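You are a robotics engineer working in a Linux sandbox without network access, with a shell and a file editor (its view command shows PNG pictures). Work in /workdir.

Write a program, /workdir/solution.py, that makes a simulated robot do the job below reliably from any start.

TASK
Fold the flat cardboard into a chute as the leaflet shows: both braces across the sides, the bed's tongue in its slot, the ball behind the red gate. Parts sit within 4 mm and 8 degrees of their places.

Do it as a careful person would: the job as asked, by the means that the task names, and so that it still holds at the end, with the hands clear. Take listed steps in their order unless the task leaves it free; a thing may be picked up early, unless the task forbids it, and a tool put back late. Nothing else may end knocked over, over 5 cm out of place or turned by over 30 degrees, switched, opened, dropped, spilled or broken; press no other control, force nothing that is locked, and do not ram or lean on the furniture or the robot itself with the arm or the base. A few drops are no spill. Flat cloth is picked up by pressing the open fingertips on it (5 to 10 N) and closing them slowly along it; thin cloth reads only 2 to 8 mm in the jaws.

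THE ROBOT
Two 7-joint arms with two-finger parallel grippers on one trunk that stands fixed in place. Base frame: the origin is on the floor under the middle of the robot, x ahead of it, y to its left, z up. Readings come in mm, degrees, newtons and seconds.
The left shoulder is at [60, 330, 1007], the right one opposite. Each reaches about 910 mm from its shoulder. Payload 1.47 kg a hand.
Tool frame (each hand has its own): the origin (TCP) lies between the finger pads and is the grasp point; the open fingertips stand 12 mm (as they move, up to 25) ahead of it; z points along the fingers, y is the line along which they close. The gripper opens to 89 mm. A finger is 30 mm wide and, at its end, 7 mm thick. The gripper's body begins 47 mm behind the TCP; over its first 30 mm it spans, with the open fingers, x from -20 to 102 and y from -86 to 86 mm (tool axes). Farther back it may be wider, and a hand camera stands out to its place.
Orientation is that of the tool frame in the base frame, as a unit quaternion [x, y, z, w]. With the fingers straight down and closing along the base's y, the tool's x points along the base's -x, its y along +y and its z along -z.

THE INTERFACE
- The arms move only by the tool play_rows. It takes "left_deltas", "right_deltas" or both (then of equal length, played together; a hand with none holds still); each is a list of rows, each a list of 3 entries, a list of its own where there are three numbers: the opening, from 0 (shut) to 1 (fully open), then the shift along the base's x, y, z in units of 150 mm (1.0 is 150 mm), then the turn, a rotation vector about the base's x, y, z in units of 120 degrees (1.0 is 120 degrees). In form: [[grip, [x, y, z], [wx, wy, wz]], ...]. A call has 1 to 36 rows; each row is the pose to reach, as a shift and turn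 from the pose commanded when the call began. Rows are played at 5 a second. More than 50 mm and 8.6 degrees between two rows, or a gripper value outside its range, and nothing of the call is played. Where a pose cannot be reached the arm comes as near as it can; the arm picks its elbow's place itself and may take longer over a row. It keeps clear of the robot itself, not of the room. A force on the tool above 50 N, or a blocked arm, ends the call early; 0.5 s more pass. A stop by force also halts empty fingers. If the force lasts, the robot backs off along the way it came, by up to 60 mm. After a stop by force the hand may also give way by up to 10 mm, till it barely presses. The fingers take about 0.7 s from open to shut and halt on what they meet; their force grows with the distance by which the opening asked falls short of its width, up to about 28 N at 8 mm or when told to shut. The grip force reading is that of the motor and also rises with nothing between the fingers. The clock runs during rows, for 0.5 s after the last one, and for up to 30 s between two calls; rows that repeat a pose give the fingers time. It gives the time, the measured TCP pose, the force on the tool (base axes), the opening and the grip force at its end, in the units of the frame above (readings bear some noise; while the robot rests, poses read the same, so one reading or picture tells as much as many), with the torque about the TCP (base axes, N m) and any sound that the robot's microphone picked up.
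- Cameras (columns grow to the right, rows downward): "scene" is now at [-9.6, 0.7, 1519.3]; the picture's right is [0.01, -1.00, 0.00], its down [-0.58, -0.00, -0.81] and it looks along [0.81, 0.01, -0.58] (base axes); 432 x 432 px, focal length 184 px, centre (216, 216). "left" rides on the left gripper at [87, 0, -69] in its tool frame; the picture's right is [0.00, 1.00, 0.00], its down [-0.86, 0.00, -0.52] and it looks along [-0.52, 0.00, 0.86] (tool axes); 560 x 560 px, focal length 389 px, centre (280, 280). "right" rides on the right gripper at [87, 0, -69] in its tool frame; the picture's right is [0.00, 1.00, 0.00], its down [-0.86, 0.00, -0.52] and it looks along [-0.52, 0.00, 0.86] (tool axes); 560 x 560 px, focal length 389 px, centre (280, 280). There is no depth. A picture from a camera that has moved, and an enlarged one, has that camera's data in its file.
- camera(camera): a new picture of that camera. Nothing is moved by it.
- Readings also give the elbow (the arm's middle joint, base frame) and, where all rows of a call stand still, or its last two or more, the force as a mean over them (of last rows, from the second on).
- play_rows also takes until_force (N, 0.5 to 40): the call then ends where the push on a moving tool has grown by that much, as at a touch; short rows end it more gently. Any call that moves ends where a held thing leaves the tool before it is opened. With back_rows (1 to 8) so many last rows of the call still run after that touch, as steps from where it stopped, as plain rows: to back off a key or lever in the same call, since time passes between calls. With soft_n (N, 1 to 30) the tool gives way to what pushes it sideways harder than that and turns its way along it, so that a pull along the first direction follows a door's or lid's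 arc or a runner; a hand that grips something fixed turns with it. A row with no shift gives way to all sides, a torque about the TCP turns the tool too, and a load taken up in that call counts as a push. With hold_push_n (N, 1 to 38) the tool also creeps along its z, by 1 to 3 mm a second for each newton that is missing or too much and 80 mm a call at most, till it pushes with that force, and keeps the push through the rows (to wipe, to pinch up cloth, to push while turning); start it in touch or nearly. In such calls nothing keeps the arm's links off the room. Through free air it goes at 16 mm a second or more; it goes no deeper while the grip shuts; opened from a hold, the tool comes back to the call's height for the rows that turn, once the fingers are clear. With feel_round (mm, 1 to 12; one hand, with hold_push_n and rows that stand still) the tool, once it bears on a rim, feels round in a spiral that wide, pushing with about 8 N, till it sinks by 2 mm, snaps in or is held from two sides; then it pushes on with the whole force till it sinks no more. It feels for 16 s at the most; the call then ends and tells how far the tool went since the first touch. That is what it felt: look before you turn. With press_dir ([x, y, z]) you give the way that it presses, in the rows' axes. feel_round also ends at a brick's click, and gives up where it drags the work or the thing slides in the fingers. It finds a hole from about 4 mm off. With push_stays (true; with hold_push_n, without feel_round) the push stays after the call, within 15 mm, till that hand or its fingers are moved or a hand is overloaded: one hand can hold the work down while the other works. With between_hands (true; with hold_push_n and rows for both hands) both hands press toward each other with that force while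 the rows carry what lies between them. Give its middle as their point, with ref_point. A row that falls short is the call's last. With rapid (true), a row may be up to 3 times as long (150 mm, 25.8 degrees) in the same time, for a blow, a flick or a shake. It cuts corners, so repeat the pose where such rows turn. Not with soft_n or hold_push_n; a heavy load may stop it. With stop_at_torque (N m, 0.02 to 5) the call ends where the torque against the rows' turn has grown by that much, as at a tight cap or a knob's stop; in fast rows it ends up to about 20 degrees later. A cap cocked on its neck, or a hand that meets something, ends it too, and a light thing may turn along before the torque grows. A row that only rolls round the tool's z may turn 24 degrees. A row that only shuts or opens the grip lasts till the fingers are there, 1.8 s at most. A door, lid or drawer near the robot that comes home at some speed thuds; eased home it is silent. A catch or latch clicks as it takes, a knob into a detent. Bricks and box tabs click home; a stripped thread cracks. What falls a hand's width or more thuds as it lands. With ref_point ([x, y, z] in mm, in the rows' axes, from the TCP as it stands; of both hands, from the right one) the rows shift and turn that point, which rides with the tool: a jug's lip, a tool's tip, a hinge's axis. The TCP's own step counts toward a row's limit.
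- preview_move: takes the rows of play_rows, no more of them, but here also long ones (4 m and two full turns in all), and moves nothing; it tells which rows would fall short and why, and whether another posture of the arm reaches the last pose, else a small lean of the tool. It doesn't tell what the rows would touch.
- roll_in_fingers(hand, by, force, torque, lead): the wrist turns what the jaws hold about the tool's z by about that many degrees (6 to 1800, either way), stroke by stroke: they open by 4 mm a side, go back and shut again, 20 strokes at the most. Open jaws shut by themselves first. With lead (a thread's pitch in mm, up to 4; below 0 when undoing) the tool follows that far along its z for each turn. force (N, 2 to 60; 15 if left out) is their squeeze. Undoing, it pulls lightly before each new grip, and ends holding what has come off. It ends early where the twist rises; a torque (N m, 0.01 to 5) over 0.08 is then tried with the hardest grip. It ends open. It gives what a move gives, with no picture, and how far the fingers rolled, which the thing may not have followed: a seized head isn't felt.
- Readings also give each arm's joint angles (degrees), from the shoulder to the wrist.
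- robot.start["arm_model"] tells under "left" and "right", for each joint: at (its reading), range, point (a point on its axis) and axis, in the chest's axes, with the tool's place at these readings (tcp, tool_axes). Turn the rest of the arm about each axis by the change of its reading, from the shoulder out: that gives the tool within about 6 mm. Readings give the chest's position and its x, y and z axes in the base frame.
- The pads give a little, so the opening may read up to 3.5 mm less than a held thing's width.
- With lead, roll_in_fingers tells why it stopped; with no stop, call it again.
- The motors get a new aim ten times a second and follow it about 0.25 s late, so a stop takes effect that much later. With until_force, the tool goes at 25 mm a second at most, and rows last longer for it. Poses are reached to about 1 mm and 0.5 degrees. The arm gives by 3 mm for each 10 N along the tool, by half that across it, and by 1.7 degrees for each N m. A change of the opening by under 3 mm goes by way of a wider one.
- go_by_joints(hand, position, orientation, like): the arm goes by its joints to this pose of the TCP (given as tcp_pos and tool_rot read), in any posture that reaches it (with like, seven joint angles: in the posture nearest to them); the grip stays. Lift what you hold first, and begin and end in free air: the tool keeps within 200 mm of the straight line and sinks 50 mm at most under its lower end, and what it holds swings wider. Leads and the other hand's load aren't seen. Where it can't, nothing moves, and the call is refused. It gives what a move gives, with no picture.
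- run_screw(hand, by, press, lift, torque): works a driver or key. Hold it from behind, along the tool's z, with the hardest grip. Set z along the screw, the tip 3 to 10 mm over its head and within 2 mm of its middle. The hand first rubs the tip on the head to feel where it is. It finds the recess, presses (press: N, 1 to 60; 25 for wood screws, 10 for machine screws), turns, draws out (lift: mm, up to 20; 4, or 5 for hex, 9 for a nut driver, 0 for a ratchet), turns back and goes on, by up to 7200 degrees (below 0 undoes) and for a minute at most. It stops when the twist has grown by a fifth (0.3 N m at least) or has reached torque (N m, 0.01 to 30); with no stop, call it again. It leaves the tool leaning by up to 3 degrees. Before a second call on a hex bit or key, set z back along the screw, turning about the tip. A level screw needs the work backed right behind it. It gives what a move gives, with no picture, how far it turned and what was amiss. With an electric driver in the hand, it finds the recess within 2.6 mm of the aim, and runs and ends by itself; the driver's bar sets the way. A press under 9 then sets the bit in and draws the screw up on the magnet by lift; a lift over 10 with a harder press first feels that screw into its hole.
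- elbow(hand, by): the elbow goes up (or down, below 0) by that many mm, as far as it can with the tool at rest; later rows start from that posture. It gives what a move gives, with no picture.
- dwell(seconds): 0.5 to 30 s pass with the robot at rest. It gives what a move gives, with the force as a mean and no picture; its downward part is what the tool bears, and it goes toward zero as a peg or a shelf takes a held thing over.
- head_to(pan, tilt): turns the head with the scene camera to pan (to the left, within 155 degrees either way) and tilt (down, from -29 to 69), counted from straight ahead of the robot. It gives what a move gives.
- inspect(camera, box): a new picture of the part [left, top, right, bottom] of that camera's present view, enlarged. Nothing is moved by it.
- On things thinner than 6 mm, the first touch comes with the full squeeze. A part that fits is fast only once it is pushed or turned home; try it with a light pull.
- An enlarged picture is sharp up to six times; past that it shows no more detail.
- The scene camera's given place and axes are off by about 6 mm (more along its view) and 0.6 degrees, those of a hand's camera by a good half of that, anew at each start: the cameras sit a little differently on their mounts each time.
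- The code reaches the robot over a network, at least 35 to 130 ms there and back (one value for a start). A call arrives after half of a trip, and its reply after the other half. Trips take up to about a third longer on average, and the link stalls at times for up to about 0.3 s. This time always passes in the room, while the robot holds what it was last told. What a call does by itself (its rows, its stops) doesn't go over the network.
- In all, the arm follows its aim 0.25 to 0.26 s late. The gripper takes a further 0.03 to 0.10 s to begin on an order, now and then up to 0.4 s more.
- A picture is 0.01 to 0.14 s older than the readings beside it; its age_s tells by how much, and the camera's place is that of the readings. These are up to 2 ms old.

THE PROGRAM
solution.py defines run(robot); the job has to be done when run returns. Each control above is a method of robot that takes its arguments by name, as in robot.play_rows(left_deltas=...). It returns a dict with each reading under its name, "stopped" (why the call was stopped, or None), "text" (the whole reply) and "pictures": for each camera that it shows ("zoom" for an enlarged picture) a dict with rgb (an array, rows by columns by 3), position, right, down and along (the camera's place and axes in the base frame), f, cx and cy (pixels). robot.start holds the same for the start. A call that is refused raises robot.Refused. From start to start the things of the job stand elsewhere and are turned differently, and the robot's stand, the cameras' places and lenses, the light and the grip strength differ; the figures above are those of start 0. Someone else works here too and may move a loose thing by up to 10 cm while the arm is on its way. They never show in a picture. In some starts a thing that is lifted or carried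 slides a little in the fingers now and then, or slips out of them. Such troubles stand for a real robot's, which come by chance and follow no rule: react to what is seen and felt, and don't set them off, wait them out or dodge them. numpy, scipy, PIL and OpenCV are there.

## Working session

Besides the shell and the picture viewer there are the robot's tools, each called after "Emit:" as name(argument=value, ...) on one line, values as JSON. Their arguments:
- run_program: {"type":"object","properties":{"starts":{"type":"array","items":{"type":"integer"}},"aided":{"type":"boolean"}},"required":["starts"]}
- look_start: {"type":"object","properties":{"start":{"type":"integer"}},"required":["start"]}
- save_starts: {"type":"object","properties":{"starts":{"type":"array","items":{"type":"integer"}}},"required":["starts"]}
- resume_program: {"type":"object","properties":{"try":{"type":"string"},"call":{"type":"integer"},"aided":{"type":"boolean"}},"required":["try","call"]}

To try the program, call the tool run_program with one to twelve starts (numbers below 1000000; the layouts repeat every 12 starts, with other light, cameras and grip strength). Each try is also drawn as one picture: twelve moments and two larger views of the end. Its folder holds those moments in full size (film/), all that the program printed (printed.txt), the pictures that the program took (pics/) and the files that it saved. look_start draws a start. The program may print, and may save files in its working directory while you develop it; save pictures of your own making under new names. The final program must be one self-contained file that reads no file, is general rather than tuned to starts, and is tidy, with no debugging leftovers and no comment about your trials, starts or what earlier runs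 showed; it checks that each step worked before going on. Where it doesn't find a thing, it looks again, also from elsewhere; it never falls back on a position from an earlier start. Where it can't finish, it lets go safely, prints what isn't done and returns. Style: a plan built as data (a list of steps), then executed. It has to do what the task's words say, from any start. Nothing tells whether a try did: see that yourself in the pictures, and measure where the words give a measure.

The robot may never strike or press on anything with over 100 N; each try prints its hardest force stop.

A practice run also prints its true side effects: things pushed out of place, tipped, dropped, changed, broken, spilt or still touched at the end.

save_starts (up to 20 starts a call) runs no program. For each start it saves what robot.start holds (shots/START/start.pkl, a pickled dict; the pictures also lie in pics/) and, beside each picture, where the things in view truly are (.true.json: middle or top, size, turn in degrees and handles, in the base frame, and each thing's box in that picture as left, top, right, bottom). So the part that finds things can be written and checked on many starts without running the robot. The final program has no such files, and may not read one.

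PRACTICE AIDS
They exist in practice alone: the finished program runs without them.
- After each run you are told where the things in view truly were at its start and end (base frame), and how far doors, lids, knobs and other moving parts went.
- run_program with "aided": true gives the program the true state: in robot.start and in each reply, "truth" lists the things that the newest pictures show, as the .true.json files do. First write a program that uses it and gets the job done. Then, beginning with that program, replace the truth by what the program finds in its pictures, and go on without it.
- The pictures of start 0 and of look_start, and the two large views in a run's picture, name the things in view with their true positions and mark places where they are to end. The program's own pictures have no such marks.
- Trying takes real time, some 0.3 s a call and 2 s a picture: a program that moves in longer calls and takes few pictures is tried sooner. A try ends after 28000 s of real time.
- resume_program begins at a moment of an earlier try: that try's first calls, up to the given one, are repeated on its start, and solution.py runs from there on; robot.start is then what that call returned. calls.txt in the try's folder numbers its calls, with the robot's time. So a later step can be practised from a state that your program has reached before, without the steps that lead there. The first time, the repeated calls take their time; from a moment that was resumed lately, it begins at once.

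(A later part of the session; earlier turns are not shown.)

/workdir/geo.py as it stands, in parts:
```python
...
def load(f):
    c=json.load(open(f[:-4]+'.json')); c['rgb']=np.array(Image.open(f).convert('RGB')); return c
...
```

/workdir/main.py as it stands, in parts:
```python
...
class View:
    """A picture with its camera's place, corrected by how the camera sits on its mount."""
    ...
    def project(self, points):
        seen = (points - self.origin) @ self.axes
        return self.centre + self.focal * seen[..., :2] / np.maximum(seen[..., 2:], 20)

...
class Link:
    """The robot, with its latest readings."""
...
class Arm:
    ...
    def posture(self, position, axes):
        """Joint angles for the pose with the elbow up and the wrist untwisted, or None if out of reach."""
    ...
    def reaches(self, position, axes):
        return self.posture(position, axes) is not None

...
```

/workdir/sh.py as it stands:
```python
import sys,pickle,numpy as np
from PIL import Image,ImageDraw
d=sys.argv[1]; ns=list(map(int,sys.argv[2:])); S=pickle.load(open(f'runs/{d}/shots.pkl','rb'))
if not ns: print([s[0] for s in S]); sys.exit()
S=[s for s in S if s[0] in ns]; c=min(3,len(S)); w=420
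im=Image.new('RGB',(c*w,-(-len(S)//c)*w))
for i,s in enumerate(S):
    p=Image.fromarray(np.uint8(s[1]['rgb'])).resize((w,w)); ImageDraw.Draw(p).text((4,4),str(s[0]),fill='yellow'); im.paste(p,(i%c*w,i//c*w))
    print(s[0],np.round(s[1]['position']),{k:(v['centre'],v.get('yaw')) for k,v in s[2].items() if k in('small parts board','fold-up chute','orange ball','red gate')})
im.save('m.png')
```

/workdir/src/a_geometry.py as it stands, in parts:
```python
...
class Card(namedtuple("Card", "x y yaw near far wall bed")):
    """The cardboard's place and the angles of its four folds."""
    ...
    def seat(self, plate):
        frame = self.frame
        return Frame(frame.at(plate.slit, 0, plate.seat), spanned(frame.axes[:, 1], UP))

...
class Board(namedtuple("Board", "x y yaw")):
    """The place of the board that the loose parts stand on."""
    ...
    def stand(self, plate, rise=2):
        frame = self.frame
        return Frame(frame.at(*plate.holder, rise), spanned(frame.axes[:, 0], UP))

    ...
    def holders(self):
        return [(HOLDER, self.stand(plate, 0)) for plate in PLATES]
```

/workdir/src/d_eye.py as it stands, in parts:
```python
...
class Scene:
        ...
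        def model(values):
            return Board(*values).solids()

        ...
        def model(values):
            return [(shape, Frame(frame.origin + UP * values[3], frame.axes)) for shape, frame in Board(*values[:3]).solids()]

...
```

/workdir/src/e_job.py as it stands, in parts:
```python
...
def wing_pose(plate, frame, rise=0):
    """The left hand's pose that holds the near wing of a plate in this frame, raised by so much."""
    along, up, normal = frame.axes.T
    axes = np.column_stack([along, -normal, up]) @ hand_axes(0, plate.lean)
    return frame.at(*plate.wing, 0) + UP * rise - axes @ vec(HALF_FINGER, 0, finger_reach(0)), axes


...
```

Emit:
run_program(starts=[0,1,2,3,4,5,6,7,8,9,10,11], aided=true)

```text
start 0: the program ran to its end; ended at 73 s after 50 calls; force stops 0; side effects: none; picture: runs/053_start0/film.png
truly, at the start (base frame, mm): fold-up chute middle [684.0, 202.0, 741.0], turned -98.0 degrees; tall brace middle [709.0, -68.0, 785.0], turned -2.0 degrees; low brace middle [717.0, 2.0, 767.0], turned -2.0 degrees; red gate middle [587.0, 7.0, 784.0], turned -2.0 degrees; orange ball middle [589.0, -63.0, 771.0], turned -92.0 degrees; fold-up chute near side middle [618.0, 235.0, 741.0], turned to 0.0 degrees (shut 90.0, open 0.0); small parts board middle [651.0, -31.0, 751.0], turned -92.0 degrees; yellow towel middle [625.0, -311.0, 768.0]; fold-up chute back wall middle [707.0, 373.0, 741.0], turned to -0.0 degrees (shut 90.0, open 0.0); fold-up chute far side middle [757.0, 217.0, 741.0], turned to 0.0 degrees (shut 90.0, open 0.0)
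truly, at the end (base frame, mm): fold-up chute middle [684.0, 202.0, 741.0], turned -98.0 degrees; orange ball middle [589.0, -63.0, 771.0], turned -92.0 degrees; yellow towel middle [625.0, -311.0, 768.0]; fold-up chute back wall middle [707.0, 373.0, 741.0], turned to -0.0 degrees (shut 90.0, open 0.0); fold-up chute long bed middle [730.0, 542.0, 741.0], turned to 0.0 degrees (shut 109.0, open 0.0)
truly, parts that move: fold-up chute near side turns from 90 (shut) to 0 (open) degrees: 0 at the start, 0 to 0 on the way, 0 at the end; fold-up chute back wall turns from 90 (shut) to 0 (open) degrees: -0 at the start, -0 to -0 on the way, -0 at the end; fold-up chute far side turns from 90 (shut) to 0 (open) degrees: 0 at the start, 0 to 0 on the way, 0 at the end; fold-up chute long bed turns from 109 (shut) to 0 (open) degrees: 0 at the start, 0 to 0 on the way, 0 at the end

start 1: the program ran to its end; ended at 544 s after 296 calls; force stops 0; side effects: none; picture: runs/053_start1/film.png
truly, at the start (base frame, mm): fold-up chute middle [626.0, 145.0, 741.0], turned -93.0 degrees; tall brace middle [699.0, -169.0, 785.0], turned 1.0 degrees; low brace middle [702.0, -99.0, 767.0], turned 1.0 degrees; red gate middle [572.0, -102.0, 784.0], turned 1.0 degrees; orange ball middle [492.0, -241.0, 761.0], turned 120.0 degrees; yellow towel middle [575.0, -411.0, 768.0]; fold-up chute near side middle [557.0, 174.0, 741.0], turned to 0.0 degrees (shut 90.0, open 0.0); small parts board middle [638.0, -136.0, 751.0], turned -89.0 degrees; fold-up chute back wall middle [636.0, 317.0, 741.0], turned to -0.0 degrees (shut 90.0, open 0.0); fold-up chute far side middle [697.0, 166.0, 741.0], turned to 0.0 degrees (shut 90.0, open 0.0)
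truly, at the end (base frame, mm): fold-up chute middle [567.0, 198.0, 741.0], turned -91.0 degrees; tall brace middle [569.0, 298.0, 776.0], turned -1.0 degrees; low brace middle [567.0, 188.0, 758.0], turned -1.0 degrees; red gate middle [567.0, 252.0, 837.0], turned -1.0 degrees; orange ball middle [561.0, 275.0, 832.0], turned -101.0 degrees; fold-up chute near side middle [538.0, 224.0, 783.0], turned to 88.2 degrees (shut 90.0, open 0.0); fold-up chute long bed middle [567.0, 209.0, 785.0], turned to 109.7 degrees (shut 109.0, open 0.0); fold-up chute far side middle [595.0, 222.0, 783.0], turned to 90.6 degrees (shut 90.0, open 0.0); fold-up chute back wall middle [570.0, 329.0, 784.0], turned to 89.2 degrees (shut 90.0, open 0.0); yellow towel middle [575.0, -411.0, 768.0]; chute leaflet middle [942.0, 294.0, 873.0], turned -83.0 degrees
truly, parts that move: fold-up chute near side turns from 90 (shut) to 0 (open) degrees: 0 at the start, 0 to 120.6 on the way, 88.2 at the end; fold-up chute back wall turns from 90 (shut) to 0 (open) degrees: -0 at the start, -0 to 112.2 on the way, 89.2 at the end; fold-up chute far side turns from 90 (shut) to 0 (open) degrees: 0 at the start, 0 to 123.2 on the way, 90.6 at the end; fold-up chute long bed turns from 109 (shut) to 0 (open) degrees: 0 at the start, -2.1 to 109.8 on the way, 109.7 at the end

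start 2: the program ran to its end; ended at 565 s after 324 calls; force stops 0; side effects: none; picture: runs/053_start2/film.png
truly, at the start (base frame, mm): fold-up chute middle [604.0, 121.0, 741.0], turned -102.0 degrees; tall brace middle [710.0, -177.0, 785.0], turned -6.0 degrees; low brace middle [723.0, -108.0, 767.0], turned -6.0 degrees; red gate middle [594.0, -94.0, 784.0], turned -6.0 degrees; orange ball middle [591.0, -164.0, 771.0], turned -96.0 degrees; fold-up chute near side middle [540.0, 159.0, 741.0], turned to 0.0 degrees (shut 90.0, open 0.0); small parts board middle [655.0, -136.0, 751.0], turned -96.0 degrees; fold-up chute far side middle [677.0, 131.0, 741.0], turned to 0.0 degrees (shut 90.0, open 0.0); fold-up chute back wall middle [639.0, 290.0, 741.0], turned to -0.0 degrees (shut 90.0, open 0.0); yellow towel middle [575.0, -411.0, 768.0]
truly, at the end (base frame, mm): fold-up chute middle [565.0, 193.0, 741.0], turned -93.0 degrees; tall brace middle [570.0, 293.0, 776.0], turned -3.0 degrees; low brace middle [564.0, 182.0, 758.0], turned -3.0 degrees; red gate middle [567.0, 246.0, 837.0], turned -3.0 degrees; orange ball middle [569.0, 269.0, 832.0], turned -40.0 degrees; fold-up chute near side middle [537.0, 219.0, 783.0], turned to 88.7 degrees (shut 90.0, open 0.0); fold-up chute long bed middle [565.0, 204.0, 785.0], turned to 110.3 degrees (shut 109.0, open 0.0); fold-up chute far side middle [594.0, 216.0, 783.0], turned to 90.0 degrees (shut 90.0, open 0.0); fold-up chute back wall middle [571.0, 323.0, 784.0], turned to 88.6 degrees (shut 90.0, open 0.0); yellow towel middle [575.0, -411.0, 768.0]
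truly, parts that move: fold-up chute near side turns from 90 (shut) to 0 (open) degrees: 0 at the start, 0 to 119.9 on the way, 88.7 at the end; fold-up chute far side turns from 90 (shut) to 0 (open) degrees: 0 at the start, 0 to 124.8 on the way, 90 at the end; fold-up chute back wall turns from 90 (shut) to 0 (open) degrees: -0 at the start, -0 to 112.1 on the way, 88.6 at the end; fold-up chute long bed turns from 109 (shut) to 0 (open) degrees: 0 at the start, -2.3 to 110.5 on the way, 110.3 at the end

start 3: the program ran to its end; ended at 525 s after 295 calls; force stops 0; side effects: none; picture: runs/053_start3/film.png
truly, at the start (base frame, mm): fold-up chute middle [591.0, 131.0, 741.0], turned -109.0 degrees; tall brace middle [729.0, -140.0, 785.0], turned -1.0 degrees; low brace middle [735.0, -70.0, 767.0], turned -1.0 degrees; red gate middle [605.0, -69.0, 784.0], turned -1.0 degrees; orange ball middle [609.0, -139.0, 771.0], turned -95.0 degrees; fold-up chute near side middle [533.0, 176.0, 741.0], turned to 0.0 degrees (shut 90.0, open 0.0); yellow towel middle [575.0, -361.0, 768.0]; small parts board middle [670.0, -104.0, 751.0], turned -91.0 degrees; fold-up chute back wall middle [646.0, 294.0, 741.0], turned to -0.0 degrees (shut 90.0, open 0.0); fold-up chute far side middle [665.0, 132.0, 741.0], turned to 0.0 degrees (shut 90.0, open 0.0)
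truly, at the end (base frame, mm): fold-up chute middle [565.0, 225.0, 741.0], turned -92.0 degrees; tall brace middle [567.0, 325.0, 776.0], turned -2.0 degrees; low brace middle [564.0, 214.0, 758.0], turned -2.0 degrees; red gate middle [564.0, 279.0, 837.0], turned -2.0 degrees; orange ball middle [564.0, 302.0, 832.0], turned -34.0 degrees; fold-up chute near side middle [536.0, 250.0, 783.0], turned to 87.8 degrees (shut 90.0, open 0.0); fold-up chute long bed middle [565.0, 235.0, 785.0], turned to 109.6 degrees (shut 109.0, open 0.0); fold-up chute far side middle [593.0, 249.0, 783.0], turned to 90.9 degrees (shut 90.0, open 0.0); fold-up chute back wall middle [568.0, 355.0, 784.0], turned to 89.2 degrees (shut 90.0, open 0.0); yellow towel middle [575.0, -361.0, 768.0]
truly, parts that move: fold-up chute near side turns from 90 (shut) to 0 (open) degrees: 0 at the start, 0 to 119 on the way, 87.8 at the end; fold-up chute back wall turns from 90 (shut) to 0 (open) degrees: -0 at the start, -0 to 112.1 on the way, 89.2 at the end; fold-up chute far side turns from 90 (shut) to 0 (open) degrees: 0 at the start, 0 to 125.8 on the way, 90.9 at the end; fold-up chute long bed turns from 109 (shut) to 0 (open) degrees: 0 at the start, -2.2 to 109.6 on the way, 109.6 at the end

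start 4: the program ran to its end; ended at 560 s after 326 calls; force stops 0; side effects: none; picture: runs/053_start4/film.png
truly, at the start (base frame, mm): fold-up chute middle [558.0, 240.0, 741.0], turned -93.0 degrees; tall brace middle [611.0, -71.0, 785.0], turned -3.0 degrees; low brace middle [620.0, -1.0, 767.0], turned -3.0 degrees; red gate middle [490.0, 6.0, 784.0], turned -3.0 degrees; orange ball middle [491.0, -64.0, 771.0], turned -93.0 degrees; small parts board middle [553.0, -33.0, 751.0], turned -93.0 degrees; yellow towel middle [525.0, -311.0, 768.0]; fold-up chute near side middle [490.0, 269.0, 741.0], turned to 0.0 degrees (shut 90.0, open 0.0); fold-up chute far side middle [629.0, 261.0, 741.0], turned to 0.0 degrees (shut 90.0, open 0.0); fold-up chute back wall middle [568.0, 413.0, 741.0], turned to -0.0 degrees (shut 90.0, open 0.0)
truly, at the end (base frame, mm): fold-up chute middle [559.0, 294.0, 741.0], turned -93.0 degrees; tall brace middle [565.0, 395.0, 776.0], turned -3.0 degrees; low brace middle [559.0, 284.0, 758.0], turned -3.0 degrees; red gate middle [563.0, 348.0, 837.0], turned -3.0 degrees; orange ball middle [563.0, 371.0, 832.0], turned -35.0 degrees; fold-up chute near side middle [533.0, 320.0, 783.0], turned to 90.0 degrees (shut 90.0, open 0.0); fold-up chute long bed middle [560.0, 305.0, 785.0], turned to 109.8 degrees (shut 109.0, open 0.0); fold-up chute far side middle [589.0, 317.0, 783.0], turned to 88.6 degrees (shut 90.0, open 0.0); fold-up chute back wall middle [566.0, 425.0, 784.0], turned to 89.0 degrees (shut 90.0, open 0.0); yellow towel middle [525.0, -311.0, 768.0]; chute leaflet middle [863.0, 252.0, 873.0], turned -81.0 degrees
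truly, parts that move: fold-up chute near side turns from 90 (shut) to 0 (open) degrees: 0 at the start, 0 to 125.5 on the way, 90 at the end; fold-up chute far side turns from 90 (shut) to 0 (open) degrees: 0 at the start, 0 to 121.1 on the way, 88.6 at the end; fold-up chute back wall turns from 90 (shut) to 0 (open) degrees: -0 at the start, -0 to 112.2 on the way, 89 at the end; fold-up chute long bed turns from 109 (shut) to 0 (open) degrees: 0 at the start, -2.5 to 109.8 on the way, 109.8 at the end

start 5: the program ran to its end; ended at 627 s after 382 calls; force stops 0; side effects: none; picture: runs/053_start5/film.png
truly, at the start (base frame, mm): fold-up chute middle [643.0, 167.0, 741.0], turned -95.0 degrees; tall brace middle [751.0, -122.0, 785.0], turned 0.0 degrees; low brace middle [756.0, -52.0, 767.0], turned 0.0 degrees; red gate middle [626.0, -53.0, 784.0], turned 0.0 degrees; orange ball middle [631.0, -123.0, 771.0], turned -90.0 degrees; fold-up chute near side middle [576.0, 198.0, 741.0], turned to 0.0 degrees (shut 90.0, open 0.0); yellow towel middle [575.0, -361.0, 768.0]; fold-up chute back wall middle [658.0, 339.0, 741.0], turned to -0.0 degrees (shut 90.0, open 0.0); fold-up chute far side middle [715.0, 186.0, 741.0], turned to 0.0 degrees (shut 90.0, open 0.0); small parts board middle [691.0, -88.0, 751.0], turned -90.0 degrees
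truly, at the end (base frame, mm): fold-up chute middle [566.0, 238.0, 741.0], turned -90.0 degrees; tall brace middle [566.0, 338.0, 776.0], turned 0.0 degrees; low brace middle [566.0, 227.0, 758.0], turned 0.0 degrees; red gate middle [566.0, 292.0, 837.0], turned 0.0 degrees; orange ball middle [564.0, 315.0, 832.0], turned -42.0 degrees; fold-up chute near side middle [537.0, 263.0, 783.0], turned to 89.1 degrees (shut 90.0, open 0.0); fold-up chute long bed middle [566.0, 250.0, 785.0], turned to 110.6 degrees (shut 109.0, open 0.0); fold-up chute far side middle [594.0, 263.0, 783.0], turned to 89.6 degrees (shut 90.0, open 0.0); fold-up chute back wall middle [566.0, 369.0, 784.0], turned to 88.2 degrees (shut 90.0, open 0.0); yellow towel middle [575.0, -361.0, 768.0]
truly, parts that move: fold-up chute near side turns from 90 (shut) to 0 (open) degrees: 0 at the start, 0 to 123.1 on the way, 89.1 at the end; fold-up chute back wall turns from 90 (shut) to 0 (open) degrees: -0 at the start, -0 to 112.1 on the way, 88.2 at the end; fold-up chute far side turns from 90 (shut) to 0 (open) degrees: 0 at the start, 0 to 121.7 on the way, 89.6 at the end; fold-up chute long bed turns from 109 (shut) to 0 (open) degrees: 0 at the start, -2.2 to 110.9 on the way, 110.6 at the end

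start 6: the program ran to its end; ended at 479 s after 251 calls; force stops 0; side effects: none; picture: runs/053_start6/film.png
truly, at the start (base frame, mm): fold-up chute middle [671.0, 174.0, 741.0], turned -95.0 degrees; tall brace middle [713.0, -142.0, 785.0], turned -12.0 degrees; low brace middle [732.0, -74.0, 767.0], turned -12.0 degrees; red gate middle [605.0, -48.0, 784.0], turned -12.0 degrees; orange ball middle [596.0, -118.0, 771.0], turned -102.0 degrees; fold-up chute near side middle [604.0, 204.0, 741.0], turned to 0.0 degrees (shut 90.0, open 0.0); yellow towel middle [625.0, -361.0, 768.0]; small parts board middle [662.0, -96.0, 751.0], turned -102.0 degrees; fold-up chute back wall middle [685.0, 346.0, 741.0], turned to -0.0 degrees (shut 90.0, open 0.0); fold-up chute far side middle [743.0, 193.0, 741.0], turned to 0.0 degrees (shut 90.0, open 0.0)
truly, at the end (base frame, mm): fold-up chute middle [560.0, 230.0, 741.0], turned -91.0 degrees; tall brace middle [562.0, 329.0, 776.0], turned -1.0 degrees; low brace middle [708.0, -54.0, 759.0], turned 0.0 degrees; red gate middle [605.0, -49.0, 784.0], turned -12.0 degrees; orange ball middle [596.0, -118.0, 771.0], turned -102.0 degrees; small parts board middle [662.0, -96.0, 751.0], turned -102.0 degrees; fold-up chute far side middle [590.0, 254.0, 783.0], turned to 88.6 degrees (shut 90.0, open 0.0); fold-up chute near side middle [532.0, 255.0, 783.0], turned to 89.0 degrees (shut 90.0, open 0.0); yellow towel middle [625.0, -361.0, 768.0]; blue t-shirt middle [980.0, -132.0, 771.0]
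truly, parts that move: fold-up chute near side turns from 90 (shut) to 0 (open) degrees: 0 at the start, 0 to 125.7 on the way, 89 at the end; fold-up chute back wall turns from 90 (shut) to 0 (open) degrees: -0 at the start, -0 to 75.3 on the way, 27.9 at the end; fold-up chute far side turns from 90 (shut) to 0 (open) degrees: 0 at the start, 0 to 122.7 on the way, 88.6 at the end; fold-up chute long bed turns from 109 (shut) to 0 (open) degrees: 0 at the start, -2.1 to 1.1 on the way, -1.5 at the end

start 7: the program ran to its end; ended at 529 s after 296 calls; force stops 0; side effects: none; picture: runs/053_start7/film.png
truly, at the start (base frame, mm): fold-up chute middle [637.0, 144.0, 741.0], turned -86.0 degrees; tall brace middle [712.0, -179.0, 785.0], turned -3.0 degrees; low brace middle [721.0, -109.0, 767.0], turned -3.0 degrees; red gate middle [591.0, -101.0, 784.0], turned -3.0 degrees; orange ball middle [592.0, -171.0, 771.0], turned -93.0 degrees; fold-up chute near side middle [566.0, 164.0, 741.0], turned to 0.0 degrees (shut 90.0, open 0.0); fold-up chute back wall middle [624.0, 317.0, 741.0], turned to -0.0 degrees (shut 90.0, open 0.0); fold-up chute far side middle [705.0, 174.0, 741.0], turned to 0.0 degrees (shut 90.0, open 0.0); small parts board middle [654.0, -140.0, 751.0], turned -93.0 degrees; fold-up chute long bed middle [611.0, 486.0, 741.0], turned to 0.0 degrees (shut 109.0, open 0.0); yellow towel middle [575.0, -411.0, 768.0]
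truly, at the end (base frame, mm): fold-up chute middle [564.0, 180.0, 741.0], turned -90.0 degrees; tall brace middle [563.0, 280.0, 776.0], turned 0.0 degrees; low brace middle [564.0, 170.0, 758.0], turned 0.0 degrees; red gate middle [564.0, 233.0, 839.0], turned 0.0 degrees; orange ball middle [561.0, 257.0, 834.0], turned -17.0 degrees; fold-up chute long bed middle [564.0, 193.0, 793.0], turned to 109.6 degrees (shut 109.0, open 0.0); fold-up chute near side middle [535.0, 204.0, 783.0], turned to 89.4 degrees (shut 90.0, open 0.0); fold-up chute far side middle [593.0, 204.0, 783.0], turned to 88.6 degrees (shut 90.0, open 0.0); fold-up chute back wall middle [563.0, 313.0, 784.0], turned to 85.4 degrees (shut 90.0, open 0.0); yellow towel middle [575.0, -411.0, 768.0]; chute leaflet middle [921.0, 182.0, 873.0], turned -99.0 degrees
truly, parts that move: fold-up chute near side turns from 90 (shut) to 0 (open) degrees: 0 at the start, 0 to 123.9 on the way, 89.4 at the end; fold-up chute back wall turns from 90 (shut) to 0 (open) degrees: -0 at the start, -0 to 112.1 on the way, 85.4 at the end; fold-up chute far side turns from 90 (shut) to 0 (open) degrees: 0 at the start, 0 to 121.9 on the way, 88.6 at the end; fold-up chute long bed turns from 109 (shut) to 0 (open) degrees: 0 at the start, -2.1 to 110.1 on the way, 109.6 at the end

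start 8: the program ran to its end; ended at 402 s after 235 calls; force stops 0; side effects: fr card on the floor; picture: runs/053_start8/film.png
truly, at the start (base frame, mm): fold-up chute middle [601.0, 202.0, 741.0], turned -109.0 degrees; tall brace middle [612.0, -120.0, 785.0], turned -4.0 degrees; low brace middle [621.0, -50.0, 767.0], turned -4.0 degrees; red gate middle [491.0, -42.0, 784.0], turned -4.0 degrees; orange ball middle [492.0, -113.0, 771.0], turned -94.0 degrees; fold-up chute near side middle [543.0, 247.0, 741.0], turned to 0.0 degrees (shut 90.0, open 0.0); yellow towel middle [525.0, -361.0, 768.0]; small parts board middle [554.0, -81.0, 751.0], turned -94.0 degrees; fold-up chute back wall middle [656.0, 365.0, 741.0], turned to -0.0 degrees (shut 90.0, open 0.0); fold-up chute far side middle [676.0, 203.0, 741.0], turned to 0.0 degrees (shut 90.0, open 0.0); fold-up chute long bed middle [711.0, 526.0, 741.0], turned to 0.0 degrees (shut 109.0, open 0.0)
truly, at the end (base frame, mm): tall brace middle [591.0, 10.0, 778.0], turned -48.0 degrees; low brace middle [620.0, -51.0, 767.0], turned -4.0 degrees; red gate middle [491.0, -44.0, 784.0], turned -3.0 degrees; orange ball middle [492.0, -114.0, 771.0], turned -94.0 degrees; small parts board middle [554.0, -83.0, 751.0], turned -93.0 degrees; yellow towel middle [525.0, -361.0, 768.0]; chute leaflet middle [884.0, 193.0, 873.0], turned -93.0 degrees; blue t-shirt middle [880.0, -132.0, 771.0]
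truly, parts that move: fold-up chute near side turns from 90 (shut) to 0 (open) degrees: 0 at the start, 0 to 122.1 on the way, 78.2 at the end; fold-up chute back wall turns from 90 (shut) to 0 (open) degrees: -0 at the start, -0 to 74.9 on the way, 24 at the end; fold-up chute far side turns from 90 (shut) to 0 (open) degrees: 0 at the start, 0 to 125 on the way, 80.6 at the end; fold-up chute long bed turns from 109 (shut) to 0 (open) degrees: 0 at the start, -2.3 to 1.8 on the way, -1.7 at the end

start 9: the program ran to its end; ended at 461 s after 249 calls; force stops 1, the hardest at 50 N; side effects: none; picture: runs/053_start9/film.png
truly, at the start (base frame, mm): fold-up chute middle [649.0, 67.0, 741.0], turned -92.0 degrees; tall brace middle [705.0, -220.0, 785.0], turned 9.0 degrees; low brace middle [699.0, -150.0, 767.0], turned 9.0 degrees; red gate middle [571.0, -171.0, 784.0], turned 9.0 degrees; orange ball middle [587.0, -239.0, 771.0], turned -81.0 degrees; fold-up chute near side middle [580.0, 95.0, 741.0], turned to 0.0 degrees (shut 90.0, open 0.0); yellow towel middle [625.0, -461.0, 768.0]; small parts board middle [641.0, -195.0, 751.0], turned -81.0 degrees; fold-up chute back wall middle [655.0, 240.0, 741.0], turned to -0.0 degrees (shut 90.0, open 0.0); fold-up chute far side middle [720.0, 89.0, 741.0], turned to 0.0 degrees (shut 90.0, open 0.0)
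truly, at the end (base frame, mm): fold-up chute middle [555.0, 126.0, 741.0], turned -91.0 degrees; tall brace middle [687.0, -173.0, 770.0], turned 9.0 degrees; low brace middle [699.0, -152.0, 767.0], turned 9.0 degrees; red gate middle [571.0, -173.0, 784.0], turned 9.0 degrees; orange ball middle [587.0, -241.0, 771.0], turned -81.0 degrees; small parts board middle [641.0, -197.0, 751.0], turned -81.0 degrees; fold-up chute far side middle [598.0, 150.0, 781.0], turned to 70.3 degrees (shut 90.0, open 0.0); fold-up chute near side middle [512.0, 152.0, 780.0], turned to 68.7 degrees (shut 90.0, open 0.0); yellow towel middle [625.0, -461.0, 768.0]; blue t-shirt middle [980.0, -232.0, 771.0]
truly, parts that move: fold-up chute near side turns from 90 (shut) to 0 (open) degrees: 0 at the start, 0 to 124 on the way, 68.7 at the end; fold-up chute back wall turns from 90 (shut) to 0 (open) degrees: -0 at the start, -0 to 76.1 on the way, 25.8 at the end; fold-up chute far side turns from 90 (shut) to 0 (open) degrees: 0 at the start, 0 to 123.6 on the way, 70.3 at the end; fold-up chute long bed turns from 109 (shut) to 0 (open) degrees: 0 at the start, -2.1 to 0 on the way, -1.5 at the end

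start 10: the program ran to its end; ended at 559 s after 324 calls; force stops 0; side effects: none; picture: runs/053_start10/film.png
truly, at the start (base frame, mm): fold-up chute middle [623.0, 193.0, 741.0], turned -88.0 degrees; tall brace middle [662.0, -77.0, 785.0], turned -2.0 degrees; low brace middle [670.0, -7.0, 767.0], turned -2.0 degrees; red gate middle [540.0, -2.0, 784.0], turned -2.0 degrees; orange ball middle [542.0, -72.0, 771.0], turned -92.0 degrees; yellow towel middle [575.0, -311.0, 768.0]; small parts board middle [603.0, -39.0, 751.0], turned -92.0 degrees; fold-up chute near side middle [552.0, 215.0, 741.0], turned to 0.0 degrees (shut 90.0, open 0.0); fold-up chute back wall middle [617.0, 365.0, 741.0], turned to -0.0 degrees (shut 90.0, open 0.0); fold-up chute far side middle [692.0, 219.0, 741.0], turned to 0.0 degrees (shut 90.0, open 0.0)
truly, at the end (base frame, mm): fold-up chute middle [565.0, 280.0, 741.0], turned -89.0 degrees; tall brace middle [565.0, 381.0, 776.0], turned 1.0 degrees; low brace middle [566.0, 270.0, 758.0], turned 1.0 degrees; red gate middle [565.0, 334.0, 837.0], turned 1.0 degrees; orange ball middle [563.0, 358.0, 832.0], turned -37.0 degrees; fold-up chute near side middle [537.0, 305.0, 783.0], turned to 89.8 degrees (shut 90.0, open 0.0); fold-up chute long bed middle [565.0, 291.0, 785.0], turned to 109.7 degrees (shut 109.0, open 0.0); fold-up chute far side middle [594.0, 305.0, 783.0], turned to 89.0 degrees (shut 90.0, open 0.0); fold-up chute back wall middle [564.0, 411.0, 784.0], turned to 89.2 degrees (shut 90.0, open 0.0); yellow towel middle [575.0, -311.0, 768.0]
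truly, parts that move: fold-up chute near side turns from 90 (shut) to 0 (open) degrees: 0 at the start, 0 to 124.5 on the way, 89.8 at the end; fold-up chute back wall turns from 90 (shut) to 0 (open) degrees: -0 at the start, -0 to 112.1 on the way, 89.2 at the end; fold-up chute far side turns from 90 (shut) to 0 (open) degrees: 0 at the start, 0 to 121.5 on the way, 89 at the end; fold-up chute long bed turns from 109 (shut) to 0 (open) degrees: 0 at the start, -2.3 to 109.9 on the way, 109.7 at the end

start 11: the program ran to its end; ended at 507 s after 285 calls; force stops 0; side effects: none; picture: runs/053_start11/film.png
truly, at the start (base frame, mm): fold-up chute middle [716.0, 161.0, 741.0], turned -91.0 degrees; tall brace middle [726.0, -132.0, 785.0], turned -8.0 degrees; low brace middle [741.0, -63.0, 767.0], turned -8.0 degrees; red gate middle [613.0, -45.0, 784.0], turned -8.0 degrees; orange ball middle [608.0, -115.0, 771.0], turned -98.0 degrees; fold-up chute near side middle [647.0, 187.0, 741.0], turned to 0.0 degrees (shut 90.0, open 0.0)
truly, at the end (base frame, mm): fold-up chute middle [570.0, 240.0, 741.0], turned -89.0 degrees; tall brace middle [574.0, 340.0, 779.0], turned 0.0 degrees; low brace middle [572.0, 230.0, 758.0], turned 1.0 degrees; red gate middle [613.0, -39.0, 784.0], turned -7.0 degrees; orange ball middle [610.0, -110.0, 771.0], turned -96.0 degrees; small parts board middle [674.0, -82.0, 751.0], turned -97.0 degrees; fold-up chute near side middle [546.0, 264.0, 783.0], turned to 95.3 degrees (shut 90.0, open 0.0); fold-up chute far side middle [604.0, 265.0, 783.0], turned to 81.8 degrees (shut 90.0, open 0.0); yellow towel middle [625.0, -361.0, 768.0]
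truly, parts that move: fold-up chute near side turns from 90 (shut) to 0 (open) degrees: 0 at the start, 0 to 124.9 on the way, 95.3 at the end; fold-up chute back wall turns from 90 (shut) to 0 (open) degrees: -0 at the start, -0 to 73.7 on the way, 27.7 at the end; fold-up chute far side turns from 90 (shut) to 0 (open) degrees: 0 at the start, -0.1 to 124.8 on the way, 81.8 at the end; fold-up chute long bed turns from 109 (shut) to 0 (open) degrees: 0 at the start, -2.2 to 3.2 on the way, -1.5 at the end
```

```bash
cd /workdir; cat > br.sh <<'E'
#!/bin/bash
# brief logs of a run number: only troubles
for d in $(ls -d /workdir/runs/$1_start* | sort -V); do echo "--- $(basename $d)"; grep -v "^==" $d/log.txt | grep -E "BAD|STOP|REFUSED|^[a-zA-Z]|failed|thud|Error|reach" | sed -e 's/\.0\([] ,]\)/\1/g' -e 's/  */ /g' | cut -c1-${2:-150} | uniq | head -${3:-14}; done
E
chmod +x br.sh; ./br.sh 053
```

```text
--- 053_start0
crease the back wall's fold: the left hand can't reach [733. 549. 930.]
crease the back wall's fold: the left hand can't reach [731. 550. 930.]
crease the back wall's fold: the left hand can't reach [730. 550. 930.]
crease the back wall's fold: the left hand can't reach [731. 550. 930.]
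Not done: crease the back wall's fold; crease the sides' folds; fold up the near side; fold up the far side; fit the tall brace; fit the low brace; fo
--- 053_start1
The chute is built and the ball is behind its gate.
--- 053_start2
fit the red gate: the check failed
 #271 fit_plate [590.7 -87.7 783.8 -3.3 1.6 -0.6 0] red gate err [23.7 -332.7 -53.2] s0.00 n0 BAD
fit the red gate: the red gate is not to be found
The chute is built and the ball is behind its gate.
--- 053_start3
The chute is built and the ball is behind its gate.
--- 053_start4
fit the red gate: the check failed
 #273 fit_plate [489.7 9.2 785 -3.7 1.9 1.3 0] red gate err [-72.3 -339.8 -52] s0.00 n0 BAD
fit the red gate: the red gate is not to be found
The chute is built and the ball is behind its gate.
--- 053_start5
fit the red gate: the check failed
 #271 fit_plate [620.5 -55 782.6 -4.7 -0.4 1.5 0] red gate err [56.5 -349 -54.4] s0.00 n0 BAD
fit the red gate: the red gate is not to be found
 #300 fit_plate [621.9 -52.5 783.4 -4.5 -2 -0.2 0] red gate err [57.9 -346.5 -53.6] s0.00 n0 BAD
fit the red gate: the red gate is not to be found
 #329 fit_plate [624.2 -54.5 784.7 -4.6 1.6 0.7 0] red gate err [60.2 -348.5 -52.3] s0.00 n0 BAD
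fit the red gate: the red gate is not to be found
The chute is built and the ball is behind its gate.
--- 053_start6
fit the low brace: the hand is empty
 STOP #174 stopped in row 2 (left hand): the held thing left the tool; the commanded pose is now the measured one
 #174 play failed left miss [0.2 -0.1 -39] F [0.3, -0.1, -0.3] joints [34.7, 42, 0, 75.1, -13.1, 43.3, 31]
fit the low brace: stopped in row 2 (left hand): the held thing left the tool; the commanded pose is now the measured one
 #190 fit_plate [711.7 -66.7 764.5 -5.3 5.8 8.9 0] low brace err [3.7 -12.7 5.5] s0.41 n13 BAD
fit the low brace: lying
 #215 fit_plate [711.8 -67 766.6 -2.1 3.2 6.3 0] low brace err [3.8 -13 7.6] s0.29 n9 BAD
fit the low brace: lying
 #240 fit_plate [711.9 -68 764.3 -2.2 5.4 -3.3 0] low brace err [3.9 -14 5.3] s0.20 n7 BAD
fit the low brace: lying
Not done: fit the low brace; fold the bed over and latch its tongue; fit the red gate; set the ball behind the gate
--- 053_start7
The chute is built and the ball is behind its gate.
--- 053_start8
 STOP #142 stopped in row 18 (right hand): the held thing left the tool; the commanded pose is now the measured one
 #142 play failed left miss [0.8 -0.9 53.5] F [-0.5, 0.5, -0.6] joints [79.8, -22.7, -90.5, 147.4, -144.8, 14.7, 122.1]
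fit the tall brace: stopped in row 18 (right hand): the held thing left the tool; the commanded pose is now the measured one
 ! #147 heard: thud
 #153 observe_card [563.8 306 -96.3 104.4 98.1 13.6 -4.1] err [582.8 716 52.7 26.2 17.5 -10.4 -2.4] s0.00 n22 BAD
fit the tall brace: the cardboard is not to be found
 #174 observe_card [563.4 313.8 -95.4 106.6 96.8 4.1 -0.2] err [582.4 723.8 53.6 28.4 16.2 -19.9 1.5] s0.00 n23 BAD
fit the tall brace: the cardboard is not to be found
 #195 observe_card [562.2 302.8 -96.4 104.5 96.1 8.2 -5.5] err [581.2 712.8 52.6 26.3 15.5 -15.8 -3.8] s0.00 n29 BAD
fit the tall brace: the cardboard is not to be found
 #216 observe_card [561 296 -95.8 103.2 94.2 8.1 0.9] err [580 706 53.2 25 13.6 -15.9 2.6] s0.00 n28 BAD
fit the tall brace: the cardboard is not to be found
Not done: fit the tall brace; fit the low brace; fold the bed over and latch its tongue; fit the red gate; set the ball behind the gate
--- 053_start9
 STOP #36 stopped in row 1 (right hand): the force on the tool passed its limit at 50 N (the readings are from after the
 #36 play failed left miss [2.7 0.1 1.4] F [-0.2, 0.1, -0.7] joints [43.8, 58, -25.5, 58.7, -45.3, 100.6, 116.9]
crease the back wall's fold: stopped in row 1 (right hand): the force on the tool passed its limit at 50 N (the readings are from after the stop); the
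crease the sides' folds: the check failed
 STOP #147 stopped in row 8 (left hand): the held thing left the tool; the commanded pose is now the measured one
 ! #147 heard: thud
 #147 play failed left miss [82.9 -249.3 -18.4] F [1.2, 1.5, -0.5] joints [93.8, 30.4, -60.1, 117.3, -24.6, 15.3, 71.8]
fit the tall brace: stopped in row 8 (left hand): the held thing left the tool; the commanded pose is now the measured one
 #163 fit_plate [708.1 -216.4 779.7 -7.9 -1.9 -7.2 0] tall brace err [21.1 -43.4 9.7] s0.00 n0 BAD
fit the tall brace: lying
 #188 fit_plate [708.6 -214.7 780.4 -8.3 -1 -7.9 0] tall brace err [21.6 -41.7 10.4] s0.00 n0 BAD
fit the tall brace: lying
 #213 fit_plate [700.3 -214.7 781.4 -8 -2 -5.6 0] tall brace err [13.3 -41.7 11.4] s0.00 n0 BAD
fit the tall brace: lying
--- 053_start10
fit the red gate: the check failed
 #271 fit_plate [537.1 -0.5 785.1 -3.9 1.2 0.1 0] red gate err [-26.9 -336.5 -51.9] s0.00 n0 BAD
fit the red gate: the red gate is not to be found
The chute is built and the ball is behind its gate.
--- 053_start11
 ! #38 left hand out of reach, approached as far as the arm can: row 10 (row 10: the arm is stretched; short by 3 mm and 4 degrees)
 #38 play failed left miss [-2.4 -3.6 -2.4] F [-0.3, 0.5, 0.2] joints [0.7, 55.8, -7.9, 21, 2.6, 103.2, 85.2]
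crease the back wall's fold: the left hand fell short
fit the low brace: the hand is empty
 STOP #192 stopped in row 2 (left hand): the held thing left the tool; the commanded pose is now the measured one
 #192 play failed left miss [-0.5 2 -15.6] F [-0.4, 0.6, -0.5] joints [34.7, 50.7, -2, 76, -13.1, 35.7, 34.7]
fit the low brace: stopped in row 2 (left hand): the held thing left the tool; the commanded pose is now the measured one
fit the low brace: the hand is empty
fit the low brace: the check failed
 #270 fit_plate [747.2 -52 767.1 -2.3 2.3 -0.1 0] low brace err [175.2 -282 9.1] s0.00 n0 BAD
fit the low brace: the low brace is not to be found
Not done: fit the low brace; fold the bed over and latch its tongue; fit the red gate; set the ball behind the gate
```

```bash
cd /workdir; cat > k8.py <<'E'
import pickle,numpy as np,main as M
np.set_printoptions(precision=0,suppress=True,linewidth=200)
class R: start=pickle.load(open('shots/0/start.pkl','rb'))
L=M.Arm(M.Link(R),'left'); Rr=M.Arm(M.Link(R),'right')
B=[(651,-31,-2),(638,-136,1),(655,-136,-6),(670,-104,-1),(553,-33,-3),(691,-88,0),(662,-96,-12),(654,-140,-3),(554,-81,-4),(641,-195,9),(603,-39,-2),(674,-88,-8)]
C=[(684,202,-98),(626,145,-93),(604,121,-102),(591,131,-109),(558,240,-93),(643,167,-95),(671,174,-95),(637,144,-86),(601,202,-109),(649,67,-92),(623,193,-88),(716,161,-91)]
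if __name__=='__main__':
  print(L.model['range'])
  for lean in (30,35,45):
    p=M.TALL_BRACE._replace(lean=lean)
    for x in (560,600):
      for y in (130,300):
        print(lean,x,y,*[L.posture(*M.wing_pose(p,M.Card(x,y,-90,0,0,0,0).seat(p),r))[[1,2,3,4,5]] for r in (0,75,150)])
  for i,b in enumerate(B):
    o=[]
    for p in M.PLATES:
      for lean in range(10,60,3):
        q=p._replace(lean=lean)
        if all(L.reaches(*M.wing_pose(q,M.Board(*b).stand(q),r)) for r in (0,110)): break
      o.append(lean)
    print(i,o)
E
python k8.py; for s in 8 9; do grep -n -A16 "fit the tall" runs/053_start$s/log.txt | head -18 | cut -c1-150; done
```

```text
[[-175.0, 175.0], [-116.0, 118.0], [-175.0, 175.0], [-3.0, 181.0], [-175.0, 175.0], [-95.0, 178.0], [-175.0, 175.0]]
30 560 130 [  10.    1.  140. -105.    3.] [ -6.   2. 152. -43.   6.] [-18.   2. 150. -19.  19.]
30 560 300 [ 10.  -4. 140. 113.   1.] [ -7.  -3. 154.  35.   3.] [-19.  -2. 151.  13.  18.]
30 600 130 [ 17. -30. 147.   4. -11.] [  1.  -0. 145. -40.   6.] [-10.   1. 143. -18.  19.]
30 600 300 [ 15.  24. 149.  -2. -12.] [ -0.  -0. 147.  33.   4.] [-11.  -1. 144.  13.  18.]
35 560 130 [ 14.  -3. 155.  33. -26.] [ -4.   1. 149. -80.   3.] [-18.   4. 153. -28.  12.]
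35 560 300 [ 13.   2. 158. -23. -26.] [ -5.  -1. 150.  82.  -1.] [-20.  -3. 155.  20.  10.]
35 600 130 [ 18.  -4. 148.  33. -22.] [  2.  -1. 142. -74.   3.] [-10.   2. 146. -30.  11.]
35 600 300 [ 17.   3. 150. -23. -23.] [  2.   1. 143.  75.  -0.] [-12.  -2. 148.  22.   9.]
45 560 130 [ 23.  -1. 159.  24. -46.] [  -3.   -1.  145. -133.    9.] [-17.   3. 151. -86.   3.]
45 560 300 [ 22.   1. 161. -17. -48.] [  2.   0. 163. -31. -31.] [-17.  -2. 152.  90.  -1.]
45 600 130 [ 25.  -1. 152.  23. -42.] [  9.  -1. 153.  39. -29.] [ -9.   1. 144. -88.   3.]
45 600 300 [ 25.   1. 153. -16. -43.] [  7.   1. 156. -28. -29.] [ -9.  -0. 144.  92.  -1.]
0 [10, 10, 10]
1 [19, 10, 10]
2 [22, 10, 10]
3 [19, 10, 10]
4 [10, 10, 10]
5 [22, 10, 10]
6 [13, 10, 10]
7 [22, 10, 10]
8 [10, 10, 10]
9 [46, 19, 10]
10 [10, 10, 10]
11 [16, 10, 10]
23:== #114 t=245 fit the tall brace
24-  #118 find_board [553.1 -81.4 -3.1]  s0.84 n73
25-  #118 fit_plate [612.7 -121.9 782.2 0.6 0.5 0.1 0.0] tall brace err [0.7 -1.9 -2.8] s1.00 n90
26-  #122 fit_plate [611.5 -120.8 784.8 -0.3 0.3 -0.0 0.0] tall brace err [-0.5 -0.8 -0.2] s0.98 n186
27-  #128 board_rise [552.7 -83.6 -3.1 -1.6]  s1.00 n58
28-  #132 confirm_card [559.6 240.1 -90.6 66.8 70.7 22.5 -1.0] err [-0.4 -0.9 0.4 0.3 0.1 -0.1 0.8] s0.96 n250
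29-  #140 confirm_card [559.8 238.7 -90.2 89.8 90.1 24.2 -1.6] err [-0.2 -1.3 0.8 -0.4 0.2 0.1 0.1] s0.96 n250
30-  STOP #142 stopped in row 18 (right hand): the held thing left the tool; the commanded pose is now the measured one
31-  #142 play failed left miss [0.8 -0.9 53.5] F [-0.5, 0.5, -0.6] joints [79.8, -22.7, -90.5, 147.4, -144.8, 14.7, 122.1]
32:fit the tall brace: stopped in row 18 (right hand): the held thing left the tool; the commanded pose is now the measured one
33-  ! #147 heard: thud
34-  #153 observe_card [563.8 306.0 -96.3 104.4 98.1 13.6 -4.1] err [582.8 716.0 52.7 26.2 17.5 -10.4 -2.4] s0.00 n22 BAD
35:fit the tall brace: the cardboard is not to be found
36-  #174 observe_card [563.4 313.8 -95.4 106.6 96.8 4.1 -0.2] err [582.4 723.8 53.6 28.4 16.2 -19.9 1.5] s0.00 n23 BAD
37:fit the tall brace: the cardboard is not to be found
38-  #195 observe_card [562.2 302.8 -96.4 104.5 96.1 8.2 -5.5] err [581.2 712.8 52.6 26.3 15.5 -15.8 -3.8] s0.00 n29 BAD
39:fit the tall brace: the cardboard is not to be found
40-  #216 observe_card [561.0 296.0 -95.8 103.2 94.2 8.1 0.9] err [580.0 706.0 53.2 25.0 13.6 -15.9 2.6] s0.00 n28 BAD
29:== #131 t=268 fit the tall brace
30-  #135 find_board [640.9 -196.9 9.2]  s0.85 n80
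31-  #135 fit_plate [705.9 -222.7 784.3 0.4 0.2 0.1 0.0] tall brace err [0.9 -2.7 -0.7] s0.99 n91
32-  #139 fit_plate [704.6 -221.7 787.0 -0.1 0.2 -0.2 0.0] tall brace err [-0.4 -1.7 2.0] s0.90 n166
33-  #145 board_rise [641.4 -197.9 9.1 -2.1]  s1.00 n60
34-  STOP #147 stopped in row 8 (left hand): the held thing left the tool; the commanded pose is now the measured one
35-  ! #147 heard: thud
36-  #147 play failed left miss [82.9 -249.3 -18.4] F [1.2, 1.5, -0.5] joints [93.8, 30.4, -60.1, 117.3, -24.6, 15.3, 71.8]
37:fit the tall brace: stopped in row 8 (left hand): the held thing left the tool; the commanded pose is now the measured one
38-  #155 observe_card [554.5 125.0 -91.4 69.8 70.4 26.1 -3.3] err [-0.5 -1.0 -0.4 1.1 0.1 0.3 -1.8] s0.89 n492
39-  #159 touch left False left [0.0 0.5 -0.3]
40-  #163 find_board [641.3 -198.6 9.1]  s0.84 n81
41-  #163 fit_plate [708.1 -216.4 779.7 -7.9 -1.9 -7.2 0.0] tall brace err [21.1 -43.4 9.7] s0.00 n0 BAD
42-  #172 fit_plate [686.6 -175.1 770.8 -52.9 -4.0 8.5 8.0] tall brace err [-0.4 -2.1 0.8] s0.93 n190
43:fit the tall brace: lying
44-  #180 observe_card [554.5 125.2 -91.4 69.8 70.4 26.1 -2.8] err [-0.5 -0.8 -0.4 1.1 0.1 0.3 -1.3] s0.90 n500
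45-  #184 touch left False left [-0.7 -0.2 0.1]
46-  #188 find_board [641.3 -198.6 9.1]  s0.82 n80
```

```bash
cd /workdir; grep -A12 "fit the low" runs/053_start6/log.txt | head -14 | cut -c1-150;  grep -A32 "= .* fit the low" runs/053_start11/log.txt | cut -c1-150; python sh.py 053_start6 163 168 170 179 190 197 >/dev/null; python sh.py 053_start6; cp m.png m2.png
```

```text
== #159 t=334 fit the low brace
  #162 find_board [661.1 -96.1 -11.5]  s0.84 n77
  #162 fit_plate [730.7 -75.4 767.6 1.2 -1.3 0.2 0.0] low brace err [-1.3 -0.4 0.6] s0.82 n33
  #166 fit_plate [731.2 -75.4 769.8 0.0 2.9 -0.1 0.0] low brace err [-0.8 -0.4 2.8] s0.82 n84
  #172 board_rise [662.8 -97.5 -11.5 -2.0]  s1.00 n62
fit the low brace: the hand is empty
  STOP #174 stopped in row 2 (left hand): the held thing left the tool; the commanded pose is now the measured one
  #174 play failed left miss [0.2 -0.1 -39.0] F [0.3, -0.1, -0.3] joints [34.7, 42.0, 0.0, 75.1, -13.1, 43.3, 31.0]
fit the low brace: stopped in row 2 (left hand): the held thing left the tool; the commanded pose is now the measured one
  #182 observe_card [561.2 229.2 -90.7 89.5 88.6 28.3 -4.4] err [1.2 -0.8 0.3 0.5 -0.0 0.4 -2.9] s0.92 n689
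  #186 touch left False left [-0.1 0.0 -0.5]
  #190 find_board [661.6 -96.7 -11.5]  s0.89 n84
  #190 fit_plate [711.7 -66.7 764.5 -5.3 5.8 8.9 0.0] low brace err [3.7 -12.7 5.5] s0.41 n13 BAD
  #199 fit_plate [709.0 -54.1 759.9 -37.3 0.2 0.3 0.0] low brace err [1.0 -0.1 0.9] s0.91 n104
== #160 t=328 fit the low brace
  #163 find_board [672.0 -86.5 -8.0]  s0.86 n79
  #163 fit_plate [742.8 -62.2 766.8 1.1 0.5 0.1 0.0] low brace err [1.8 0.8 -0.2] s0.82 n36
  #167 fit_plate [735.0 -60.0 785.0 -0.3 3.0 -0.1 0.0] low brace err [-6.0 3.0 18.0] s0.70 n71
fit the low brace: the hand is empty
  #177 observe_card [558.5 236.2 -91.3 88.2 89.9 27.4 -3.5] err [0.5 1.2 -0.3 0.5 -0.0 -0.5 -1.9] s0.89 n638
  #181 touch left False left [0.3 -1.8 1.1]
  #185 find_board [671.9 -86.7 -8.1]  s0.89 n82
  #185 fit_plate [742.9 -62.3 766.8 1.4 1.3 0.1 0.0] low brace err [1.9 0.7 -0.2] s0.80 n36
  #189 fit_plate [737.4 -60.6 779.9 -0.2 2.3 -0.0 0.0] low brace err [-3.6 2.4 12.9] s0.76 n74
  STOP #192 stopped in row 2 (left hand): the held thing left the tool; the commanded pose is now the measured one
  #192 play failed left miss [-0.5 2.0 -15.6] F [-0.4, 0.6, -0.5] joints [34.7, 50.7, -2.0, 76.0, -13.1, 35.7, 34.7]
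fit the low brace: stopped in row 2 (left hand): the held thing left the tool; the commanded pose is now the measured one
  #200 observe_card [558.6 236.3 -91.3 88.2 89.8 27.0 -3.2] err [0.6 1.3 -0.3 0.5 -0.1 -0.9 -1.6] s0.91 n633
  #204 touch left False left [-0.9 -0.4 -0.8]
  #208 find_board [673.0 -84.1 -7.5]  s0.91 n84
  #208 fit_plate [745.5 -59.1 767.3 0.9 1.3 -0.2 0.0] low brace err [0.5 0.9 0.3] s0.78 n31
  #212 fit_plate [740.2 -57.6 779.9 -0.3 0.8 -0.1 0.0] low brace err [-4.8 2.4 12.9] s0.72 n67
fit the low brace: the hand is empty
  #222 observe_card [558.6 236.3 -91.3 88.2 89.8 27.4 -4.6] err [0.6 1.3 -0.3 0.5 -0.1 -0.5 -3.0] s0.91 n671
  #226 touch left False left [-0.9 -0.8 -0.2]
  #230 find_board [673.9 -82.1 -7.2]  s0.86 n79
  #230 fit_plate [748.0 -57.1 767.4 1.2 -0.1 0.2 0.0] low brace err [2.0 0.9 0.4] s0.79 n33
  #234 fit_plate [742.5 -55.6 781.6 -1.1 -1.5 -0.1 0.0] low brace err [-3.5 2.4 14.6] s0.74 n70
  #240 board_rise [675.2 -80.5 -6.7 -2.1]  s1.00 n64
  #245 confirm_card [558.7 237.1 -91.3 88.2 89.7 27.4 -5.3] err [0.7 2.1 -0.3 0.5 -0.2 -0.5 -3.7] s0.93 n218
  #247 touch left True left [1.5 0.4 59.1]
  #249 touch left True left [-1.6 -0.7 64.1]
  #251 touch left True left [1.4 -0.6 68.4]
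  #253 touch left True left [-1.5 1.3 11.3]
  #262 observe_card [571.0 240.8 -89.3 95.7 81.9 29.7 -4.1] err [1.0 0.8 -0.3 0.2 0.3 2.0 -2.6] s0.83 n587
  #266 touch left True left [0.6 -1.1 4.3]
fit the low brace: the check failed
[6, 9, 12, 15, 18, 21, 29, 44, 47, 51, 62, 65, 72, 87, 90, 96, 111, 114, 118, 122, 128, 132, 140, 151, 154, 162, 166, 172, 179, 182, 190, 193, 196, 199, 204, 207, 215, 218, 221, 224, 229, 232, 240, 243, 246, 249]
```

```bash
cd /workdir; cat > ov.py <<'E'
import sys,pickle,numpy as np,cv2,main as M
from PIL import Image
np.set_printoptions(precision=1,suppress=True,linewidth=200)
PAL=np.uint8([[0,0,0],[60,160,90],[50,60,200],[170,120,70],[230,30,30],[255,160,0]])
def load(d): return {s[0]:s for s in pickle.load(open(f'runs/{d}/shots.pkl','rb'))}
def view(s): return M.View(s[1],s[3])
def draw(v,solids=(),cls=False,crop=None,z=1):
    im=(PAL[v.classes] if cls else np.uint8(v.rgb)).copy()
    if crop is not None:
        c=v.project(np.array(crop[0],float)); h=crop[1]; x0,y0=np.clip(c-h,0,560-2*h).astype(int); im=im[y0:y0+2*h,x0:x0+2*h]
    else: x0=y0=0; h=280
    z=420/(2*h); im=cv2.resize(im,(420,420),interpolation=cv2.INTER_LINEAR)
    for sh,fr in solids:
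        for f in sh.faces:
            p=(v.project(fr.origin+f@fr.axes.T)-(x0,y0)+.5)*z-.5; cv2.polylines(im,[np.int32(p*16)],True,(0,255,255),1,cv2.LINE_AA,4)
    return im
def show(ims,c=3):
    while len(ims)%c: ims.append(ims[0]*0)
    Image.fromarray(np.vstack([np.hstack(ims[i:i+c]) for i in range(0,len(ims),c)])).save('m.png')
def tboard(T): b=T['small parts board']; return M.Board(*b['centre'][:2],b['yaw']+90)
def tcard(T):
    k=T['fold-up chute']; g=lambda n:T.get('fold-up chute '+n,{}).get('now',0)
    return M.Card(*k['centre'][:2],k['yaw'],g('near side'),g('far side'),g('back wall'),g('long bed'))
E
python - <<'E'
from ov import *
S=load('053_start11'); ims=[]
for n in (163,167):
    v=view(S[n]); b=tboard(S[n][2]); fr=b.stand(M.LOW_BRACE)
    ims+=[draw(v),draw(v,[(M.LOW_BRACE.shape,fr)]+b.holders(),crop=(fr.origin,80)),draw(v,cls=True,crop=(fr.origin,80))]
show(ims)
E
```

```text
(no output)
```

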